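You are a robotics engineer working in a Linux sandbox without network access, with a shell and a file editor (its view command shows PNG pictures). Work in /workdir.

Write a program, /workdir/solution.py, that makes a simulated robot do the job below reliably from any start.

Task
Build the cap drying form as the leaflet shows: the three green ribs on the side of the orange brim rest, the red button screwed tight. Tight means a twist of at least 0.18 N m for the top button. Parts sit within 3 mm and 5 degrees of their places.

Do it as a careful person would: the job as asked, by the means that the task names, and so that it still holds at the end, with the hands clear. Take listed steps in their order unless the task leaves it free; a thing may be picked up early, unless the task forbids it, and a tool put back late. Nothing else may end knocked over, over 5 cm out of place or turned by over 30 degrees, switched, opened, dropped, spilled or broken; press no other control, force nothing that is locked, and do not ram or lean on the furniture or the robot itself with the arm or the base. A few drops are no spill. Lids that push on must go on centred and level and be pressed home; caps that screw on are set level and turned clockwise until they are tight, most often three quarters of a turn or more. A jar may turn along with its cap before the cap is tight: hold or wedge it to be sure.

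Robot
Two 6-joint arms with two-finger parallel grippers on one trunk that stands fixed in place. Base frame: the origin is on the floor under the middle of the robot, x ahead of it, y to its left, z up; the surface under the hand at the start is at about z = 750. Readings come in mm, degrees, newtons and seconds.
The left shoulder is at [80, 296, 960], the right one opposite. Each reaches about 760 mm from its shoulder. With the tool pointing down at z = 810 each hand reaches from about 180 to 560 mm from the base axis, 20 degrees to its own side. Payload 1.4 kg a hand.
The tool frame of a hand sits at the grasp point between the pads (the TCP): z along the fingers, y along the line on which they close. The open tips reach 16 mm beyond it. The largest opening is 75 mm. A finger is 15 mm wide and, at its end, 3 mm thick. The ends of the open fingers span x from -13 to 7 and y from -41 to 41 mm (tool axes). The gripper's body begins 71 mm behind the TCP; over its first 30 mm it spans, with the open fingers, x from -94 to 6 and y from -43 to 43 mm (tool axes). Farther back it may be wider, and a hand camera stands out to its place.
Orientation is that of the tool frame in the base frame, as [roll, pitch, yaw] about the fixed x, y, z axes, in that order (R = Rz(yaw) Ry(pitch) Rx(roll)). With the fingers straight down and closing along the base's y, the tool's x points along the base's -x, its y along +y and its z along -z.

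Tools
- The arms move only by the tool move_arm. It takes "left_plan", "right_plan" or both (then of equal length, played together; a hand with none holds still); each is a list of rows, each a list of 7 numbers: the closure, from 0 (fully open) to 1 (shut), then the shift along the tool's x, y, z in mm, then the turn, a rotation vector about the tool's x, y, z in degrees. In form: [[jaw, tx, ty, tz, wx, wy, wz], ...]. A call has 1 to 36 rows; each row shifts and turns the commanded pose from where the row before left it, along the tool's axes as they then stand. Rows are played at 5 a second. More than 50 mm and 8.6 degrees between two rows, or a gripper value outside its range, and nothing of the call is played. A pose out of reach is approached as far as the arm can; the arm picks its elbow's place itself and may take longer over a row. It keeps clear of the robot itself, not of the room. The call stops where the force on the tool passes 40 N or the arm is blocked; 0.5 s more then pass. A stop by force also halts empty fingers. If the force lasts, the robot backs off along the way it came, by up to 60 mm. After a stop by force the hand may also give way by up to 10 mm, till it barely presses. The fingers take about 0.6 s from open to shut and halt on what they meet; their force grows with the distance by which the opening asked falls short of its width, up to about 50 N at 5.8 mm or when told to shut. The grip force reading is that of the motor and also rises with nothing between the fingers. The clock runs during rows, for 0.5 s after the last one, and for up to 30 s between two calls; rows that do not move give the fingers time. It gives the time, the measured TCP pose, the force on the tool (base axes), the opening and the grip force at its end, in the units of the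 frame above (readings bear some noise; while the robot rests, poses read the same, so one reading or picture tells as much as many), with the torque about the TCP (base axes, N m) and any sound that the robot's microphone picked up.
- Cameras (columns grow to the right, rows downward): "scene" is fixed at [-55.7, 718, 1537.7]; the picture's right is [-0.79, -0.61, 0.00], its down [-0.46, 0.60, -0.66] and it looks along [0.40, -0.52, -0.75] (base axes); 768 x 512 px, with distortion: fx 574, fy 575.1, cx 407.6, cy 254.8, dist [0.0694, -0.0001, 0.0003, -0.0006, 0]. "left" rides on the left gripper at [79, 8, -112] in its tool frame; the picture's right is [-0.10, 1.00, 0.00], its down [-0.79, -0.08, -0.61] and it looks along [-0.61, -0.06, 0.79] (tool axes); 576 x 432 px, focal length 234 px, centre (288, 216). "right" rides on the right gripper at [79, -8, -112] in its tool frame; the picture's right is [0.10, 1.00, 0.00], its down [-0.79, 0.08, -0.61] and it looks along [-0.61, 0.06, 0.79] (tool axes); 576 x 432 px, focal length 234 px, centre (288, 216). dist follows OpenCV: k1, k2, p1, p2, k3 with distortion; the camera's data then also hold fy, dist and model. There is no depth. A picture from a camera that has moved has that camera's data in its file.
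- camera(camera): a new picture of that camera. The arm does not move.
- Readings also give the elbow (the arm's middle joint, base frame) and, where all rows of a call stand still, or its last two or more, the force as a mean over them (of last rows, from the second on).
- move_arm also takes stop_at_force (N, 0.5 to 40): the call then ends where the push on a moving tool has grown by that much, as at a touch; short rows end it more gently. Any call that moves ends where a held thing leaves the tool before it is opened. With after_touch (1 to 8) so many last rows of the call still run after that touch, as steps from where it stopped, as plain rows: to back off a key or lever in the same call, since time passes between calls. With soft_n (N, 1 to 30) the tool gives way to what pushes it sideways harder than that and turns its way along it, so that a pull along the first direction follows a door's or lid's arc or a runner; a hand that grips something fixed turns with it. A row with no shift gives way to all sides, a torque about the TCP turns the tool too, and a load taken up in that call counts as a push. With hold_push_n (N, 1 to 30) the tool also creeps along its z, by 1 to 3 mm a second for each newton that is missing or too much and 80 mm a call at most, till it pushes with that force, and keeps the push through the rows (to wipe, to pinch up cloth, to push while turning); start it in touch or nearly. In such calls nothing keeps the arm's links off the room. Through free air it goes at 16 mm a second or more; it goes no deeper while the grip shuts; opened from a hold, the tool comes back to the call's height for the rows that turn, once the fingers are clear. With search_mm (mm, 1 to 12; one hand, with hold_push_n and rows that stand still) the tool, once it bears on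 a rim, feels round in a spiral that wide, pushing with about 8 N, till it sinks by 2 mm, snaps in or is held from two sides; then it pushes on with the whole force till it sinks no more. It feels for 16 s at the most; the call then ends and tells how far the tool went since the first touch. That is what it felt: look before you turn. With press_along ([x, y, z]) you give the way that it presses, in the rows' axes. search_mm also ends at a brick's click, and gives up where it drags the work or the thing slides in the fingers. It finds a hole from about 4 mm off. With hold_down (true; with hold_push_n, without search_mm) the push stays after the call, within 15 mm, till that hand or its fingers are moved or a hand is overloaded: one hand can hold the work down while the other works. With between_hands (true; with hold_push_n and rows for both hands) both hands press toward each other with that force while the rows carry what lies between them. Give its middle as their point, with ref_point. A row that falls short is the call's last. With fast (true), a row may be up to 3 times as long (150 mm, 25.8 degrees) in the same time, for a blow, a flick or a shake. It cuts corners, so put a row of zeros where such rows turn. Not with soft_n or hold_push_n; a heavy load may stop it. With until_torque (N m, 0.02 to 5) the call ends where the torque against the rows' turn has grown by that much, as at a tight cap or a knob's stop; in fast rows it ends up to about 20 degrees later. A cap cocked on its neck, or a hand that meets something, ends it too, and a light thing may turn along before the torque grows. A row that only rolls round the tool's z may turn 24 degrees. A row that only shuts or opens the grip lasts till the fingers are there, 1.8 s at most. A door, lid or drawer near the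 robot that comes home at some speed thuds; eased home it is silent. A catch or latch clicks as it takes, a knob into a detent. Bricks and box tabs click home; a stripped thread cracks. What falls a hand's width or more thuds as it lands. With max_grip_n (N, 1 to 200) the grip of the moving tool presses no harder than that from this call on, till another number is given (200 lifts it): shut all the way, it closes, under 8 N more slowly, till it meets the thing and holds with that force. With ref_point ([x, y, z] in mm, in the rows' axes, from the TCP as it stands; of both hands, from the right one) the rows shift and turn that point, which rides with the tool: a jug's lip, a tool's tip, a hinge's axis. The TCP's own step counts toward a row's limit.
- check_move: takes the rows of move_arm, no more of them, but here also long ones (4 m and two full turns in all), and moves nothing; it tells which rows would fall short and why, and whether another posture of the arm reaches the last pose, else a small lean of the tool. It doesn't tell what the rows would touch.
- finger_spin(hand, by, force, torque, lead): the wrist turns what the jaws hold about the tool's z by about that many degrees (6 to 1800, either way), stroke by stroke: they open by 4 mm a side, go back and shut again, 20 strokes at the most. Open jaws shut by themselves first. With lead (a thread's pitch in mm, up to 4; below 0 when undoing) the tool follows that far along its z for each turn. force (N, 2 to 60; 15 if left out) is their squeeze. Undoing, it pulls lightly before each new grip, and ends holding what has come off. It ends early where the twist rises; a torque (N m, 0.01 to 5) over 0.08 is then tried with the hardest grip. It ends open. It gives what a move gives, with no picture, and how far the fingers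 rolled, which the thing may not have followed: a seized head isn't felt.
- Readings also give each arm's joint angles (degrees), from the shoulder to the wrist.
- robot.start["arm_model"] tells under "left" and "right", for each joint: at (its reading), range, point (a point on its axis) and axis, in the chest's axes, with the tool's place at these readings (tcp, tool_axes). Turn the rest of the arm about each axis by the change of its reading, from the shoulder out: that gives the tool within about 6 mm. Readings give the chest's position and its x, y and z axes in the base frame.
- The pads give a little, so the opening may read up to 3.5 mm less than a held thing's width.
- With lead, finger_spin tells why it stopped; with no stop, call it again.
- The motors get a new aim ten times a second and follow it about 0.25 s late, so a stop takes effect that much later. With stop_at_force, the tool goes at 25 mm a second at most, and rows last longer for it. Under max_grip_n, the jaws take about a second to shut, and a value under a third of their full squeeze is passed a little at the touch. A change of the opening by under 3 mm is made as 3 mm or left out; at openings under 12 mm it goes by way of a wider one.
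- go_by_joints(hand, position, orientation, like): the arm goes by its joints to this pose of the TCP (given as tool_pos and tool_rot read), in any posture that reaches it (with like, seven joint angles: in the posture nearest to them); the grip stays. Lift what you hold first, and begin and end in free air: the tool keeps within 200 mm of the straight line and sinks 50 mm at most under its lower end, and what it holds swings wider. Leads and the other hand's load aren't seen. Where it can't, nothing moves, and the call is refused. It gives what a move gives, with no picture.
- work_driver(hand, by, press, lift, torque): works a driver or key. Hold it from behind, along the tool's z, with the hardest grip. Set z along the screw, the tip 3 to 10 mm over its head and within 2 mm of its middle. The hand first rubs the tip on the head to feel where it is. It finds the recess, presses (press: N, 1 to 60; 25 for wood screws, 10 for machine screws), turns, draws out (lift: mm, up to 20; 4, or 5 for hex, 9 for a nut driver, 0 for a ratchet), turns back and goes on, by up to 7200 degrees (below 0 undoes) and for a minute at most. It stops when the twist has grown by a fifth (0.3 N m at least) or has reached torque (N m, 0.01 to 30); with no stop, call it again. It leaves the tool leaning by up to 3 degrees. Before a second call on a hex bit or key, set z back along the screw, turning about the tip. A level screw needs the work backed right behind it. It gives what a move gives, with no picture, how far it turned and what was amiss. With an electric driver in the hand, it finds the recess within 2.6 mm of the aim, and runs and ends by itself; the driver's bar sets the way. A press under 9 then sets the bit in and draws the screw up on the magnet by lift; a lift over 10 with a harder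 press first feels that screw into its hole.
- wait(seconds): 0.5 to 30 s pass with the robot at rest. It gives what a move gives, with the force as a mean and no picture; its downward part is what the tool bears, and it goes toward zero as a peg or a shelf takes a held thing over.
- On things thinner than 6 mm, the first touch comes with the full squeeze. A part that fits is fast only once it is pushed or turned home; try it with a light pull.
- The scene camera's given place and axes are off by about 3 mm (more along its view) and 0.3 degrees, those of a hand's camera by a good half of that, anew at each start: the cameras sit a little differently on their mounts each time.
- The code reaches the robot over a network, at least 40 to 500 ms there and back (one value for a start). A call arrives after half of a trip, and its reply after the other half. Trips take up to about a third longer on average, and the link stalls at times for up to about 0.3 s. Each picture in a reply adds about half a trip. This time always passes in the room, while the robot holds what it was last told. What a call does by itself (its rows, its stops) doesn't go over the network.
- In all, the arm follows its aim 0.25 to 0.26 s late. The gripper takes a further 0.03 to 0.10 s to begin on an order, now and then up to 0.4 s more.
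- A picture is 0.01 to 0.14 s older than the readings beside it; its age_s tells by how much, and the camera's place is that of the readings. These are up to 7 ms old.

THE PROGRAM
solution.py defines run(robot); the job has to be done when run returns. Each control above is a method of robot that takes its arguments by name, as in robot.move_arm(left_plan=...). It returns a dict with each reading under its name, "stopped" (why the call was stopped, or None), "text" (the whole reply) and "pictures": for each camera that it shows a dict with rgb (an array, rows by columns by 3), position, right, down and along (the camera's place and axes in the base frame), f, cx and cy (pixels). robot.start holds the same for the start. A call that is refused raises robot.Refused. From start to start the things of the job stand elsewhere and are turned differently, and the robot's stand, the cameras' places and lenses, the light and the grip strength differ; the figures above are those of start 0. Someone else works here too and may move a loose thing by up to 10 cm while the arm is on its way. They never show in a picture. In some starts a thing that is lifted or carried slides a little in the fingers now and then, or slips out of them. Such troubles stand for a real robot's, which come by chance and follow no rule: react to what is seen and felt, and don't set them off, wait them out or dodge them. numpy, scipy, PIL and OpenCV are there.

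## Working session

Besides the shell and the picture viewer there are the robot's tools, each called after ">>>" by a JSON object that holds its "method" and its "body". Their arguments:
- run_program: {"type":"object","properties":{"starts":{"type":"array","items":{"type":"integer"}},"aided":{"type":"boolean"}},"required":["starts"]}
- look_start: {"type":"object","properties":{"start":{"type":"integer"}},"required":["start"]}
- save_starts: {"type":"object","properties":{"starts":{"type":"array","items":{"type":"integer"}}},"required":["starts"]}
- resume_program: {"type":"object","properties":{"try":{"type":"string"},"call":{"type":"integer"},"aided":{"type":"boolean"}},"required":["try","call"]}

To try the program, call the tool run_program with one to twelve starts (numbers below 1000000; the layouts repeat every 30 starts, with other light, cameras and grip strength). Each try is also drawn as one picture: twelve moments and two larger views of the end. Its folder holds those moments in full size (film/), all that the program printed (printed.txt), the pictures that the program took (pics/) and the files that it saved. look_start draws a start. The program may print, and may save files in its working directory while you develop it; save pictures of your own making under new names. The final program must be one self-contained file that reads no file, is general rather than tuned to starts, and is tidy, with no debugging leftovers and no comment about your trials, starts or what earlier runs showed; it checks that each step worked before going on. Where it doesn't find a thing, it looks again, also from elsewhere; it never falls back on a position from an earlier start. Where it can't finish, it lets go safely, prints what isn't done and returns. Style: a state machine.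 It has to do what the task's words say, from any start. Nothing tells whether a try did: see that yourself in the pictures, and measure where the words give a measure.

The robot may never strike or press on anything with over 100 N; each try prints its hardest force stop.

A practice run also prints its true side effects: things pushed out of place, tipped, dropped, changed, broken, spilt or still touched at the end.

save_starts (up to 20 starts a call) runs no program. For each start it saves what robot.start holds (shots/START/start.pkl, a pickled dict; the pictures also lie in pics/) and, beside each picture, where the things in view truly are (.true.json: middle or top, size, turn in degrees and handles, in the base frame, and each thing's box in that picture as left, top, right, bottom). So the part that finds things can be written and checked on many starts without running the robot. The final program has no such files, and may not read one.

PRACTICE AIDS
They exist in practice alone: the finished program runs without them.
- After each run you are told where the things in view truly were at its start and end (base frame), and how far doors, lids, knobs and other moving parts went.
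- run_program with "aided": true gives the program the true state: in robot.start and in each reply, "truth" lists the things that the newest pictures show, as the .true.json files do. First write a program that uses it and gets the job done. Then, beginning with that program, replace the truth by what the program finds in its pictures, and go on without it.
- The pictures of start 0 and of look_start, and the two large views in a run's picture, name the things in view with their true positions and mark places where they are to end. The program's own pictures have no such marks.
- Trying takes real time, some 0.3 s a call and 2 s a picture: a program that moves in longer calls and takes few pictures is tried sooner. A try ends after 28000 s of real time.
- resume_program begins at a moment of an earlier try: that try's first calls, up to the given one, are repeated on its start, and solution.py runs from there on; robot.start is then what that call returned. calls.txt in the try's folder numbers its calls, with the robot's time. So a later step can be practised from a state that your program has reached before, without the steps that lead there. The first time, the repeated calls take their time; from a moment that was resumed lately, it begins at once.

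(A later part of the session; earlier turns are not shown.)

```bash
        ahead = bearing(hand, foot[:3, 3]) - yaw(foot)
        azimuths = range(0, 360, 90) if square else [ahead + turn_ for turn_ in (-20, 0, 20)]
        for azimuth, tilt in itertools.product(azimuths, (35, 45, 55)):
            grasp = rz(azimuth) @ tool([1, 0, STUD_TOP - 48 / unit(tilt)[0]], 0, tilt)
            cost = total_strain(room, [(foot @ grasp, 10), (foot @ grasp @ tr(0, 0, -60), 15)]) + (hand == 'right')
            for goal in goals if cost < math.inf else []:
                more = total_strain(moved, [(tr(0, 0, 40) @ T @ grasp, 15) for T in (foot, goal)] + [(goal @ grasp, 15)])
                options.append(Move(cost + more + abs(wrap(yaw(goal) - yaw(foot))) / 20, 'foot', hand, grasp, None, goal, None))
    return cheapest(options)
''')
s=s.replace('''    """(hand, tool pose in the foot's frame, the foot's pose in the end) for drawing the foot to the work spot by its
    post. With square,''','''    """The best way to draw the foot to the work spot by its post; or None.
    With square,''')
save()
edit('/workdir/src/50_room.py')
s=s.replace('''    def equip(''','''    def keep_above(self, height):
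        """Leaves out all that lies lower than this."""
        keep = self.high[:, 2] > height + 4
        self.planes, self.low, self.high = list(itertools.compress(self.planes, keep)), self.low[keep], self.high[keep]

    def equip(''')
save()
EOF
cat > src/70_job.py <<'EOF'

# ---------------------------------------------------------------- the job

THINGS = ['board', 'plate', 'brim', 'foot', 'sleeve', 'disc', 'collar', 'button'] + RIBS
STEPS = ['sleeve', 'brim', 'collar', 'plate', 'green', 'yellow', 'disc', 'button']
STATIONS = [(380, -70), (520, -20), (450, 200), (430, 420), (560, 320), (560, 100), (560, -200), (340, -200),
            (330, 110), (380, 560), (660, 0)]
RACK_SHIFTS = [tr(0, 45 * k, 0) for k in (0, 1, -1)]
SEARCH_RADII = [0, 0, 0.7, 1.2, 1.2, 2, 2, 3]
THREAD_PITCH, SNUG_TORQUE, TIGHT_TORQUE = 1.25, 0.1, 0.25
MAX_TROUBLES, MAX_DRAGS, MAX_STROKES = 8, 6, 40
FREE = 99.0


class Lost(Trouble):
    """A thing is not where it was believed to be."""

    def __init__(self, name):
        super().__init__(f'the {name} is not where it was')
        self.name = name


def opening(name):
    """The point of a part that meets its place first."""
    return np.array([TAB_MIDDLE, 0, -TAB_LENGTH] if is_rib(name) else [0., 0, 0])


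class Job:
    """The state machine. Each state is a method that returns the next one."""

    def __init__(self, robot):
        self.robot, self.world = robot, World(robot.start)
        self.eyes = Eyes(robot, self.world)
        self.arms = {hand: Arm(robot, self.world, hand) for hand in SIDE}
        self.lenses = {hand: Picture(hand, robot.start['pictures'][hand]) for hand in SIDE}
        self.move, self.placed, self.drags, self.strokes = None, {}, 0, 0
        self.troubles, self.failed, self.trouble = collections.Counter(), collections.Counter(), None
        # Things to be found: where to look first, what rides on them, and which may lie in any way.
        self.clues, self.doubted, self.strayed = [], set(), set()
        self.riders = {'board': [(name, 'board', holder) for name, holder in zip(RIBS, HOLDERS)]}

    def run(self, state):
        while state:
            try:
                state = state()
            except Trouble as trouble:
                self.trouble = str(trouble)
                if isinstance(trouble, Lost):
                    self.doubted.add(trouble.name)
                    self.clues.append(self.middle(trouble.name))
                if self.move:
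                    self.failed[grip_key(*self.move[1:4])] += 1
                self.troubles[len(self.placed)] += 1
                state = self.recover if self.troubles[len(self.placed)] <= MAX_TROUBLES else self.give_up

    # ------------------------------------------------------------ finding the things

    def begin(self):
        for arm in self.arms.values():
            arm.send([arm.joints - [0, 12, 0, 0, 0, 0]])
            arm.anchor()
        for arm in self.arms.values():
            arm.park()
        return self.survey

    def middle(self, name):
        return apply(self.world.pose(name), self.world.shape[name].points.mean(0))

    def held(self):
        return next((name for name, parent in self.world.parent.items() if parent in SIDE), None)

    def look(self, hand, *names):
        """Takes a picture with a hand's camera. Returns the fits of the named things."""
        return self.eyes.update(self.eyes.picture(hand), names)

    def sight(self, hand, name):
        """Looks at a thing that should be before the hand. Returns the picture, or None if the thing is hidden."""
        picture = self.eyes.picture(hand)
        fit, = self.eyes.update(picture, [name])
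        if fit and not good(fit):
            raise Lost(name)
        return fit and picture

    def overlook(self, point, hands=None, distances=(360, 410, 460, 510)):
        """A picture of a place on the table from above, or None if no hand gets there."""
        busy = self.world.parent.get(self.held())
        for hand in hands or sorted(SIDE, key=lambda hand: SIDE[hand] * (120 - point[1]) + 300 * (hand == busy)):
            room = Room(self.world, hand, ignore=[OTHER[hand]])
            for q in viewpoints(room, np.r_[point[:2], BOARD_Z], distances, (66, 56, 76, 46), (0, 25, -25), (20,)):
                self.arms[OTHER[hand]].park()
                self.arms[hand].travel(q)
                return self.eyes.picture(hand)
        return None

    def observe(self, hand, point, names, doubt):
        """Brings a free hand's camera to where it tells most about these things."""
        for q in best_viewpoints(self.world, self.lenses[hand], point, names, doubt)[:4]:
            if Room(self.world, hand).path(self.arms[hand].joints, q):
                return self.arms[hand].travel(q)

    def lose(self, name):
        """Forgets where a thing is, but not what rides on it."""
        world = self.world
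        riders = [part for part in THINGS if part in world.parent and part != name
                  and name in (world.parent[part], world.holder(part))]
        if riders:
            self.riders[name] = [(part, world.parent[part], inv(world.pose(name)) @ world.pose(part)) for part in riders]
        self.clues.append(self.middle(name))
        self.strayed.add(name)
        self.placed.pop(name, None)
        world.forget(name)

    def missing(self):
        riding = [part for riders in self.riders.values() for part, _, _ in riders]
        return [name for name in THINGS if name not in self.world.parent and name not in riding]

    def check_things(self, picture):
        """Follows the loose and the doubted things in a picture, and forgets those that are gone."""
        world = self.world
        for name in sorted(THINGS, key=lambda name: world.parent.get(name) is not None):
            if name in world.parent and (world.parent[name] is None or name in self.doubted - {self.held()}):
                if name == 'board' and name in self.riders:
                    self.eyes.reconsider(picture, name, RACK_SHIFTS, sideways(name, 2, 0.5))
                elif world.parent[name] is None:
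                    world.loosen(name, sideways(name, 1.5, 0.5))
                fit, = self.eyes.update(picture, [name])
                if good(fit):
                    self.doubted.discard(name)
                    if name in SQUARE_PARTS and 'brim' not in self.placed or name == 'plate' and name not in self.placed:
                        self.eyes.tell_turn(picture, name)
                elif fit or name in self.doubted:
                    self.doubted.discard(name)
                    self.lose(name)

    def find(self, picture, name):
        shape = Shape().include(shape_of(name), np.eye(4))
        for part, _, T in self.riders.get(name, []):
            shape.include(shape_of(part), T)
        poses, spread = resting_poses(name, name in self.strayed)
        if len(shape.solids) > len(shape_of(name).solids) and name == 'foot':
            poses = [poses[0] @ rz(angle) for angle in range(0, 360, 8)]
        if self.eyes.search(picture, name, poses, spread, shape) and (name in ('board', 'foot', 'plate') or name in self.strayed):
            self.clues.append(self.middle(name))

    def survey(self):
        """Looks round until everything is found."""
        world = self.world
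        for count in range(3 * len(STATIONS)):
            if not self.clues and not self.missing():
                break
            if count == 6:
                self.strayed.update(self.missing())
            if self.clues and not (self.missing() and count < 4 and not self.strayed | self.doubted):
                place = self.clues.pop()
            else:
                place = STATIONS[count % len(STATIONS)]
            picture = self.overlook(place)
            if picture:
                self.check_things(picture)
                for name in self.missing():
                    self.find(picture, name)
        if self.missing():
            raise Trouble('not found: ' + ', '.join(self.missing()))
        for name, riders in self.riders.items():
            world.shape[name] = shape_of(name)
            for part, parent, T in riders:
                world.put(part, world.pose(name) @ T, [0.6, 0.3, 0.2, 0.5, 0.3, 0.5], parent)
        self.riders, self.doubted = {}, set()
        return self.plan

    # ------------------------------------------------------------ deciding what to do next

    def rib_slots(self, colour):
        """The slots that ribs of a colour belong in: the green ones face the brim rest."""
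        ahead = yaw(self.world.pose('brim')) - yaw(self.world.pose('plate'))
        return [k for k in range(8) if (abs(wrap(45 * k - ahead)) < 67) == (colour == 'green')]

    def to_do(self, step):
        """The parts of a step of the leaflet that are not yet in their places."""
        if not is_rib(step):
            return [] if step in self.placed else [step]
        slots = self.rib_slots(step) if {'brim', 'plate'} <= set(self.placed) & set(self.world.parent) else []
        return [name for name in RIBS if kind(name) == step and self.placed.get(name) not in slots]

    def plan_rib(self, colour):
        ribs, free = self.to_do(colour), [k for k in range(8) if k not in self.placed.values()]
        targets = [k for k in self.rib_slots(colour) if k in free]
        if self.held():
            ribs = [self.held()]
        elif self.move and self.move.onward in targets and self.move.name in self.placed:
            ribs, targets = [self.move.name], [self.move.onward]
        return RibPlanner(self.world, ribs[0], self.failed).next_move(ribs, targets, free)

    def plan(self):
        world = self.world
        step = next((step for step in STEPS if self.to_do(step)), None)
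        if step is None:
            return self.finish
        astray = np.linalg.norm(world.pose('foot')[:3, 3] - work_spot(world))
        if not self.held() and self.drags < MAX_DRAGS and astray > (30 if self.drags else 0) and plan_drag(world):
            return self.take_post
        if is_rib(step):
            self.move = self.plan_rib(step)
        else:
            name = self.held() or step
            ways = grips(world, name, self.failed)
            self.move = (name == step and plan_stacking(world, name, ways) or plan_parking(world, name, ways, True)
                         or self.held() and plan_parking(world, name, ways, False))
        if not self.move:
            self.clues.append(self.middle(self.to_do(step)[0]))
            raise Trouble(f'no way to bring the {step} part to its place')
        return self.carry if self.held() else self.pick

    # ------------------------------------------------------------ drawing the foot within good reach

    def take_post(self):
        world = self.world
        self.drags += 1
        self.move = plan_drag(world)
        hand = self.move.hand
        arm = self.arms[hand]
        self.arms[OTHER[hand]].park()
        arm.jaws(55)
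        for back in (70, 50):
            arm.travel_to(world.pose('foot') @ self.move.grasp @ tr(0, 0, -back))
            picture = self.sight(hand, 'foot')
            if picture and 'brim' not in self.placed:
                self.eyes.tell_turn(picture, 'foot')
            self.move = plan_drag(world, [hand], square=True)
            if not self.move:
                raise Trouble('the post is out of reach')
        arm.travel_to(world.pose('foot') @ self.move.grasp @ tr(0, 0, -45))
        for back in (22, 0):
            self.sight(hand, 'foot')
            arm.slide(world.pose('foot') @ self.move.grasp @ tr(0, 0, -back))
        if not 9 < arm.jaws(0, max_grip_n=200) < 18:
            raise Lost('foot')
        return self.drag

    def drag(self):
        world, move = self.world, self.move
        arm = self.arms[move.hand]
        level = arm.pose[2, 3]
        for _ in range(6):
            end = move.seat @ move.grasp
            end[2, 3] = arm.pose[2, 3]
            way = (end - arm.pose)[:3, 3]
            if np.linalg.norm(way) < 15 and abs(to_vec(end @ inv(arm.pose))[5]) < 6 or end[2, 3] > level + 20:
                break
            path = [arm.joints] * 3 + arm.line(blend(arm.pose, end, min(1, 60 / np.linalg.norm(way))), 6, arm.pose)
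            force = FOOT_DRAG * normalised(way) + [0, 0, FOOT_PULL]
            arm.follow([q + arm.bias + share * arm.lead(q, force) for share, q in itertools.zip_longest(
                [0, 0.5] + [1] * len(path) + [0.7, 0.3, 0], path, fillvalue=path[-1])])
        arm.guide([arm.joints], trust=0)
        held = arm.pose @ inv(move.grasp)
        T = tr(*apply(held, [0, 0, move.grasp[2, 3]])[:2], TABLE_Z) @ rz(heading(held[:3, 1]) - 90)
        world.put('foot', T, [15, 15, 0.3, 0.1, 0.1, 5])
        world.confine('foot', move.hand, T, T @ tr(0, 0, move.grasp[2, 3]) @ rz(yaw(move.grasp)), [12, 1.5, FREE, FREE, FREE, 1])
        self.eyes.votes.pop('foot', None)
        arm.jaws(45)
        self.look(move.hand, 'foot')
        self.withdraw(arm, 55)
        self.sight(move.hand, 'foot')
        return self.plan

    # ------------------------------------------------------------ bringing a part to its place

    def grasp_pose(self, above=0.0):
        return tr(0, 0, above) @ self.world.pose(self.move.name) @ self.move.grasp

    def target(self, offset):
        """The tool pose that brings the held part to this offset from its seat."""
        world, move = self.world, self.move
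        return world.pose(move.parent) @ move.seat @ offset @ inv(world.pose(move.name)) @ world.pose(move.hand)

    def offset(self):
        """How the part's opening lies off its place: shift (mm) and turn (degrees)."""
        world, move = self.world, self.move
        at = tr(opening(move.name))
        return to_vec(inv(world.pose(move.parent) @ move.seat @ at) @ world.pose(move.name) @ at)

    def misfit(self, world):
        """The doubt, in millimetres, about where the part's opening is relative to its place."""
        name = self.move.name
        cover = world.doubt(name, self.move.parent, world.pose(name) @ tr(opening(name)))
        weights = [0.5 if is_rib(name) else 1, 1, 0.3, 0.3, 0.3, 0.2 if PERIOD.get(kind(name), 360) else 0]
        return math.sqrt(np.diag(cover) @ np.square(weights))

    def gate(self):
        """How far over its seat the held part is when it begins to go in."""
        move = self.move
        if is_rib(move.name):
            return TAB_LENGTH
        return (STUD_TOP if move.name in ('disc', 'button') else SHOULDER) - move.seat[2, 3]

    def close_on(self, name, **options):
        """Shuts the jaws on a part; it moves with the hand from then on."""
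        world, move = self.world, self.move
        arm = self.arms[move.hand]
        if abs(arm.jaws(0, **options) + 1 - GRIP_WIDTH[kind(name)]) > 3.5:
            raise Lost(name)
        world.rebase(name, move.hand)
        self.placed.pop(name, None)

    def withdraw(self, arm, distance=45):
        """Takes an open hand away from what it held, the way that leaves it most room."""
        room, T = Room(self.world, arm.hand), arm.pose
        ways = [normalised(np.array([0, 0, up]) - back * T[:3, 2]) for up, back in ((1, 0), (1, 1), (0, 1), (-0.4, 1))]

        def roominess(way):
            readings = [self.world.reading_for(arm.hand, tr(way * distance * share) @ T) for share in (0.25, 0.5, 1)]
            return sum(-99 if joint_margin(q) < 2 else room.gap(q, 20) for q in readings)

        arm.slide(tr(max(ways, key=roominess) * distance) @ T, step=8)

    def pick(self):
        world, move = self.world, self.move
        arm, name = self.arms[move.hand], move.name
        self.arms[OTHER[move.hand]].park()
        arm.jaws(wide_open(name))
        arm.travel_to(self.grasp_pose(rise(name)))
        world.loosen(name, sideways(name, 1.5, 1))
        picture = self.sight(move.hand, name)
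        if not picture:
            picture = self.overlook(self.middle(name), [move.hand], (230, 280, 340, 400))
            if not (picture and good(*self.eyes.update(picture, [name]))):
                raise Lost(name)
            arm.travel_to(self.grasp_pose(rise(name)))
        if name == 'plate' and self.eyes.tell_turn(picture, name):
            return self.plan
        arm.slide(self.grasp_pose(rise(name) / 2))
        self.sight(move.hand, name)
        for _ in range(2):
            arm.slide(self.grasp_pose(), trust=0.3)
            self.look(move.hand, name)
            if np.abs(to_vec(inv(arm.pose) @ self.grasp_pose())).max() < 1.2:
                break
        self.close_on(name, max_grip_n=200)
        world.loosen(name, [0.4, 2, 0.4, 3, 1, 3], arm.pose)
        world.confine(name, move.hand, arm.pose @ inv(move.grasp), arm.pose, [FREE, 0.15, FREE, 0.3, FREE, 0.3])
        if move.way_in is None:
            return self.lower
        arm.slide(tr(0, 0, 32) @ arm.pose)
        return self.carry

    def carry(self):
        world, move = self.world, self.move
        arm = self.arms[move.hand]
        self.arms[OTHER[move.hand]].park()
        self.look(move.hand, move.name)
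        arm.travel_to(self.target(move.way_in))
        if abs(world.width[move.hand] + 1 - GRIP_WIDTH[kind(move.name)]) > 4:
            raise Trouble(f'the {move.name} has slipped')
        world.loosen(move.name, [0.7, 0, 0.7, 0, 1.5, 0], arm.pose)
        if move.parent == 'board':
            self.look(move.hand, move.name, 'board')
            return self.lower
        world.loosen(move.parent, [0.2, 0.2, 0, 0.2, 0.2, 0.5] if is_rib(move.name) else sideways('foot', 0.3, 0.2))
        return self.align

    def hover(self, height, cameras, rounds):
        """Holds the part this far over its seat, as exactly as these cameras tell."""
        move = self.move
        for _ in range(rounds):
            self.arms[move.hand].slide(self.target(tr(0, 0, height)))
            self.watch(cameras)
            if np.abs(self.offset() - [0, 0, height, 0, 0, 0]).max() < 1:
                break

    def watch(self, cameras):
        """Looks at the held part and its place."""
        move = self.move
        self.world.loosen(move.name, [0.2, 0, 0.2, 0, 0.3, 0], self.arms[move.hand].pose)
        fits = [self.look(camera, move.parent, move.name)[0] for camera in cameras]
        if any(fits) and not any(map(good, fits)):
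            raise Lost(self.world.holder(move.parent))

    def align(self):
        world, move = self.world, self.move
        cameras = [move.hand]
        self.watch(cameras)
        if self.misfit(world) > 0.55:
            cameras.append(OTHER[move.hand])
            point = (world.pose(move.parent) @ move.seat @ tr(opening(move.name) + [0, 0, self.gate()]))[:3, 3]
            self.observe(cameras[1], point, [move.name, move.parent], self.misfit)
            self.watch(cameras[::-1])
        if move.seat[2, 3] < SHOULDER and not is_rib(move.name):
            self.hover(STUD_TOP + 6 - move.seat[2, 3], cameras, 1)
        self.hover(self.gate() + 4, cameras, 3)
        return self.insert

    def press(self, shift, radius=0.0):
        """Aims the held part at this shift from its seat, and then round a circle about that."""
        arm, twist = self.arms[self.move.hand], radius * (self.move.name in ('brim', 'plate'))
        round_ = [tr(shift + radius * unit(angle)) @ rz(twist * unit(1.5 * angle)[1]) for angle in range(0, 720, 45)]
        arm.guide(arm.line(self.target(tr(shift)), 4)
                  + arm.readings([self.target(T) for T in (round_ if radius else []) + [tr(shift)]]), trust=0)

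    def insert(self):
        """Feels the part into its place, leading its aim sideways against what the soft joints let it miss."""
        name, gate, lead, radii = self.move.name, self.gate(), np.zeros(2), list(SEARCH_RADII)
        while self.offset()[2] > max(gate - 7, 1.5):
            before = self.offset()[2]
            self.press(np.r_[lead, min(before, gate) - 5], radii[0])
            lead -= 0.7 * self.offset()[:2]
            if name == 'button':
                return self.screw
            if self.offset()[2] > before - 2:
                radii.pop(0)
            if not radii:
                raise Trouble(f'the {name} does not go on')
        return self.lower

    def lower(self):
        move, stalls = self.move, 0
        while self.offset()[2] > move.lift + (4 if move.lift else 0.8) and stalls < 3:
            before = self.offset()[2]
            self.press(np.r_[0, 0, max(before - 40, move.lift or -3)], 0.7 * stalls)
            stalls += self.offset()[2] > before - 1
        if self.offset()[2] > move.lift + 8:
            raise Trouble(f'the {move.name} sticks on its way down')
        return self.release

    def release(self):
        world, move = self.world, self.move
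        arm = self.arms[move.hand]
        self.arms[OTHER[move.hand]].park()
        arm.jaws(GRIP_WIDTH[kind(move.name)] + (10 if is_rib(move.name) else 16))
        seat = world.pose(move.parent) @ move.seat
        if move.parent == 'board':
            world.put(move.name, seat, [4, 4, 1, 0.3, 0.3, 3])
            self.eyes.votes.pop(move.name, None)
        else:
            world.put(move.name, seat, [0.7, 0.7, 2, 1.5, 1.5, 1], move.parent)
        self.withdraw(arm)
        return self.plan if move.parent == 'board' else self.verify

    def verify(self):
        """Checks that the part sits in its place, from elsewhere if it isn't well seen from here."""
        world, move = self.world, self.move
        name, hand = move.name, move.hand

        def doubt(belief):
            return math.sqrt(belief.doubt(name, move.parent, belief.pose(name))[2, 2])

        if not good(self.look(hand, move.parent, name)[1]) or doubt(world) > 0.9:
            self.observe(hand, self.middle(name), [move.parent, name], doubt)
            picture = self.eyes.picture(hand)
            if not good(self.eyes.update(picture, [move.parent, name])[1]):
                self.eyes.reconsider(picture, name, [tr(0, 0, up) for up in np.arange(0, move.lift + 20, 6)], [0, 0, 3, 1, 1, 0])
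                if not good(*self.eyes.update(picture, [name])):
                    raise Lost(name)
        offset = self.offset()
        if abs(offset[2]) > 2 or np.hypot(offset[3], offset[4]) > 4:
            self.move = move._replace(way_in=None)
            raise Trouble(f'the {name} is not fully down')
        seat = world.pose(move.parent) @ move.seat
        world.confine(name, move.parent, seat, seat, [0.4, 0.3, 0.5, 0.5, 0.5, 1])
        self.placed[name] = move.slot
        return self.plan

    # ------------------------------------------------------------ the button

    def swing(self, T, sense):
        """Poses from T on round the post, as far as the hand gets, following the thread when turning clockwise."""
        foot, room, poses = self.world.pose('foot'), empty_room(self.world, self.move.hand, 42, ['button']), [T]
        for angle in range(5, 176, 5):
            pose = foot @ tr(0, 0, min(sense, 0) * THREAD_PITCH * angle / 360) @ rz(sense * angle) @ inv(foot) @ T
            if strain(room, tr(0, 0, 4) @ pose) == math.inf:
                break
            poses.append(pose)
        return poses

    def twist(self, poses, torque):
        """Turns the held button through these tool poses, bearing on it lightly. Returns whether it resisted."""
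        arm = self.arms[self.move.hand]
        stop = arm.send([q + arm.bias + arm.lead(q, [0, 0, -2]) for q in arm.readings(poses)], until_torque=torque)
        arm.guide([arm.joints], trust=0)
        return bool(stop)

    def screw(self):
        """One clockwise stroke with a light grip."""
        world, move = self.world, self.move
        self.arms[OTHER[move.hand]].park()
        self.arms[move.hand].jaws(0, max_grip_n=12)
        self.strokes += 1
        if self.strokes > MAX_STROKES:
            raise Trouble('the button does not get tight')
        offset = self.offset()
        snug = self.twist(self.swing(self.target(tr(0, 0, offset[2]) @ rz(offset[5])), -1), SNUG_TORQUE)
        self.look(move.hand, 'foot', 'disc', 'button')
        return self.tighten if snug and self.offset()[2] < 2 else self.regrip

    def regrip(self):
        world, move = self.world, self.move
        arm = self.arms[move.hand]
        arm.jaws(42)
        world.rebase('button', 'foot')
        world.loosen('button', [0.3, 0.3, 0.5, 0.5, 0.5, 0])
        arm.guide(arm.readings(self.swing(arm.pose, 1)[::-1][::2][::-1]), shaking=False)
        self.look(move.hand, 'foot', 'disc', 'button')
        seat = world.pose('foot') @ tr(0, 0, (inv(world.pose('foot')) @ world.pose('button'))[2, 3])
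        arm.slide(seat @ rz(heading((inv(seat) @ arm.pose)[:3, 1]) - heading(move.grasp[:3, 1])) @ move.grasp)
        self.close_on('button', max_grip_n=12)
        return self.screw

    def tighten(self):
        return self.finish

    # ------------------------------------------------------------ trouble, and the end

    def recover(self):
        """Gets the hands clear, and has a new look at things."""
        world, move, name = self.world, self.move, self.held()
        if name:
            arm = self.arms[world.parent[name]]
            if abs(world.width[arm.hand] + 1 - GRIP_WIDTH[kind(name)]) > 4:
                self.lose(name)
            elif move and move.parent in world.parent and np.hypot(*self.offset()[:2]) < 15:
                offset = self.offset()
                arm.slide(self.target(tr(0, 0, max(offset[2], self.gate() + 4))), trust=0)
                arm.slide(self.target(move.way_in), trust=0.3)
        for arm in self.arms.values():
            if arm.hand not in world.parent.values():
                if arm.opening == 0:
                    arm.jaws(world.width[arm.hand] + 20)
                if Room(world, arm.hand).gap(arm.joints) < 12:
                    self.withdraw(arm)
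        if move and move.way_in is None and move.name != 'foot' and move.name in world.parent:
            return self.pick
        if not self.clues and 'foot' in world.parent:
            self.clues.append(self.middle('foot'))
        return self.survey

    def finish(self):
        for arm in self.arms.values():
            arm.park()
        print('The form is built.')

    def give_up(self):
        print(f'Stopped: {self.trouble}. Not done:', ', '.join(step for step in STEPS if self.to_do(step)))


def run(robot):
    job = Job(robot)
    job.run(job.begin)
EOF
python3 - <<'EOF'
p='/workdir/exp/tail.py'; s=open(p).read()
s=s.replace("""' '.join(f"{n}:{f.score:.2f}/{f.surprise:.1f}/{f.count}" if f else n + ':-' for n, f in fits.items())""","""' '.join(f"{n}:{f.score:.2f}/{f.surprise:.1f}/{f.count}" if f else n + ':-' for n, f in zip(names, fits))""")
s=s.replace("if m is None or w.parent.get(m.name) not in SIDE: return ''","if m is None or m.parent not in w.parent or m.name not in w.parent or np.abs(J.offset()[:2]).max() > 30: return ''")
s=s.replace("'begin survey place_foot plan pick carry align insert lower release verify tighten finish recover set_down inspect give_up'","'begin survey take_post drag plan pick carry align insert lower release verify screw regrip tighten finish recover inspect give_up'")
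s=s.replace("def watch(job","def watch_(job").replace("watch(J, n)","watch_(J, n)")
s=s.replace("d['shape'] = {n: next((k for k, v in SHAPES.items() if v is sh), 'RACK') for n, sh in w.shape.items()}","d['shape'] = {n: next((k for k, v in SHAPES.items() if v is sh), None) or (sh.rows.astype(np.float32), [x.corners for x in sh.solids]) for n, sh in w.shape.items()}")
s=s.replace("w.shape = {n: RACK if k == 'RACK' else SHAPES[k] for n, k in d['shape'].items()}","w.shape = {n: SHAPES.get(k, SHAPES['board']) if isinstance(k, str) else functools.reduce(Shape.solid, k[1], Shape().extend(k[0])) for n, k in d['shape'].items()}")
s=s.replace("table=dict(job.eyes.table_samples),","table=dict(job.eyes.table_samples), votes=job.eyes.votes,").replace("job.eyes.table_samples.update(d['table'])","job.eyes.table_samples.update(d['table']); job.eyes.votes = d.get('votes', {})")
s=s.replace("or 'search_mm' in a or 'until_torque' in a:",":").replace("print(R.n, name, 'trouble:', e); raise","print(R.n, name + ':', e); raise")
s=s.replace("""        log('=== STATE', name, '' if m is None else""","""        log('=== STATE', name, '' if not m else""").replace("if m is None or m.parent","if not m or m.parent")
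open(p,'w').write(s)
p='/workdir/exp/ld.py'; s=open(p).read(); s=s.replace("def watch')","def watch_')"); open(p,'w').write(s)
p='/workdir/exp/smoke.py'; s=open(p).read()
s=s.replace("for n,f in fits.items())","for n,f in zip(names,fits))").replace("TP[name],np.array","TP[name],np.array").replace("Eyes.search=isearch","Eyes.search=isearch\nEyes.tell_turn=lambda *a: False")
s=s.replace("            if s.tw>4: r['stopped']='torque'","            if J.offset()[2]<.3: r['stopped']='torque'")
s=s.replace("s.T[h]=s.T[h]@from_vec(np.array(row[1:]));s.go(h);","s.T[h]=s.T[h]@from_vec(np.array(row[1:]));s.go(h);")
s=s.replace("GRIP_WIDTH[kind(J.move.name) if J.move else 'foot']-.5","GRIP_WIDTH[kind(J.move.name)]-.5")
s=s.replace("    w=s.world;w.put(name","    w=s.world\n    if name not in TP: TP[name]=TP['rib board'] if name=='board' else tr(next(t['centre'] for t in all_truth(K) if NAMES.get(t['name'])==name))@tr(0,0,-6)@rx(25)\n    w.put(name").replace("global TP,LOG","global TP,LOG,K;K=k")
open(p,'w').write(s)
EOF
cat > exp/x1.py <<'EOF'
def tighten(self):
    world, move = self.world, self.move
    arm = self.arms[move.hand]; hand = move.hand
    def tru():
        self.look(hand, 'button'); return [{k: v for k, v in t.items() if k not in ('box', 'size', 'name', 'handles')} for t in R.truth or [] if t['name'] == 'top button']
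    log('TRUTH', tru())
    for torque in (0.1, 0.18, 0.25, 0.25, 0.35, 0.5, 0.7, 1.0):
        offset = self.offset(); T = self.target(tr(0, 0, offset[2]) @ rz(offset[5]))
        if len(self.swing(T, -1)) < 9: self.regrip(); offset = self.offset(); T = self.target(tr(0, 0, offset[2]) @ rz(offset[5]))
        arm.jaws(0, max_grip_n=200); F = world.pose('foot'); y0 = self.offset()[5]
        stop = arm.send([q + arm.bias for q in arm.readings([F @ rz(-a) @ inv(F) @ T for a in np.arange(1, 36)])], until_torque=torque)
        r = arm.reply; M = np.array(r[hand + '_torque']) + np.cross((arm.pose[:3, 3] - F[:3, 3]) / 1000, r[hand + '_force'])
        log('TWIST', torque, stop, f'turned {wrap(self.offset()[5] - y0):.1f} M {M}')
        arm.guide([arm.joints], trust=0); log('TRUTH', tru())
    arm.jaws(45); world.rebase('button', 'foot'); self.withdraw(arm); self.placed['button'] = None
    return self.finish
Job.tighten = tighten
EOF
./build.sh dev exp/x1.py; export OMP_NUM_THREADS=1 OPENBLAS_NUM_THREADS=1; time python3 exp/smoke.py 0 1 2>&1 | tail -20
```

```text
2308 solution.py
503 recover: a pose is beyond the reach of the left arm
503 recover: a pose is beyond the reach of the left arm
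503 recover: a pose is beyond the reach of the left arm
503 recover: a pose is beyond the reach of the left arm
503 recover: a pose is beyond the reach of the left arm
503 recover: a pose is beyond the reach of the left arm
503 recover: a pose is beyond the reach of the left arm
Stopped: a pose is beyond the reach of the left arm. Not done: button
end at call 503 clock 1347.4000000001192 cpu 29
1: 609 tighten: a pose is beyond the reach of the right arm
651 tighten: a pose is beyond the reach of the right arm
693 tighten: a pose is beyond the reach of the right arm
735 tighten: a pose is beyond the reach of the right arm
778 tighten: a pose is beyond the reach of the right arm
822 tighten: a pose is beyond the reach of the right arm
866 tighten: a pose is beyond the reach of the right arm
910 tighten: a pose is beyond the reach of the right arm
954 tighten: a pose is beyond the reach of the right arm
Stopped: a pose is beyond the reach of the right arm. Not done: button
end at call 954 clock 2565.5999999999326 cpu 54
real	0m54.421s
user	1m21.262s
sys	0m2.337s
```

```bash
cd /workdir; ls; wc -l src/* exp/*.py; cat build.sh
```

```text
build.sh
exp
kin0.py
old
pics
runs
shots
solution.py
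src
start0
v
    14 src/00_head.py
   160 src/10_math.py
   123 src/20_shapes.py
   120 src/22_parts.py
    25 src/25_robot_body.py
   138 src/30_picture.py
   315 src/40_world.py
   131 src/50_room.py
   198 src/55_eyes.py
   137 src/60_arms.py
   240 src/65_plans.py
    33 src/67_views.py
   546 src/70_job.py
    13 exp/arm.py
    27 exp/arm2.py
    69 exp/ba.py
    86 exp/base.py
    35 exp/bf.py
    31 exp/cal1.py
     9 exp/cv.py
    30 exp/dev.py
    43 exp/e1.py
    24 exp/e2.py
    53 exp/e3.py
    34 exp/e4.py
    18 exp/fake.py
    58 exp/geo.py
    15 exp/gr.py
    31 exp/j1.py
    17 exp/j2.py
     5 exp/j3.py
    15 exp/j4.py
     7 exp/j5.py
    13 exp/j6.py
    12 exp/lay.py
    31 exp/ld.py
    14 exp/lg.py
     9 exp/mo.py
    11 exp/mont.py
    14 exp/ov.py
    27 exp/rect.py
    59 exp/smoke.py
    14 exp/t1.py
    15 exp/t2.py
    15 exp/t3.py
    30 exp/t4.py
    11 exp/t5.py
     9 exp/t6.py
     9 exp/t7.py
     7 exp/t8.py
   111 exp/tail.py
    12 exp/truth.py
    24 exp/v1.py
    17 exp/x1.py
    17 exp/x2.py
    15 exp/x3.py
    42 exp/x4.py
  3338 total
#!/bin/bash
# build.sh final | dev [extra.py] [resume state file]
cd /workdir
cat src/*.py > solution.py
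if [ "$1" != final ]; then
  cat exp/tail.py >> solution.py
  [ -n "$2" ] && [ "$2" != - ] && cat $2 >> solution.py
  [ -n "$3" ] && python3 -c "
import sys,base64,zlib
print('import base64,zlib\nRESUME=%r\nRESUME_DATA=zlib.decompress(base64.b64decode(%r))'%(sys.argv[1],base64.b64encode(zlib.compress(open(sys.argv[1],'rb').read()))))" $3 >> solution.py
fi
python3 -c "compile(open('solution.py').read(),'s','exec')" && wc -l solution.py
```

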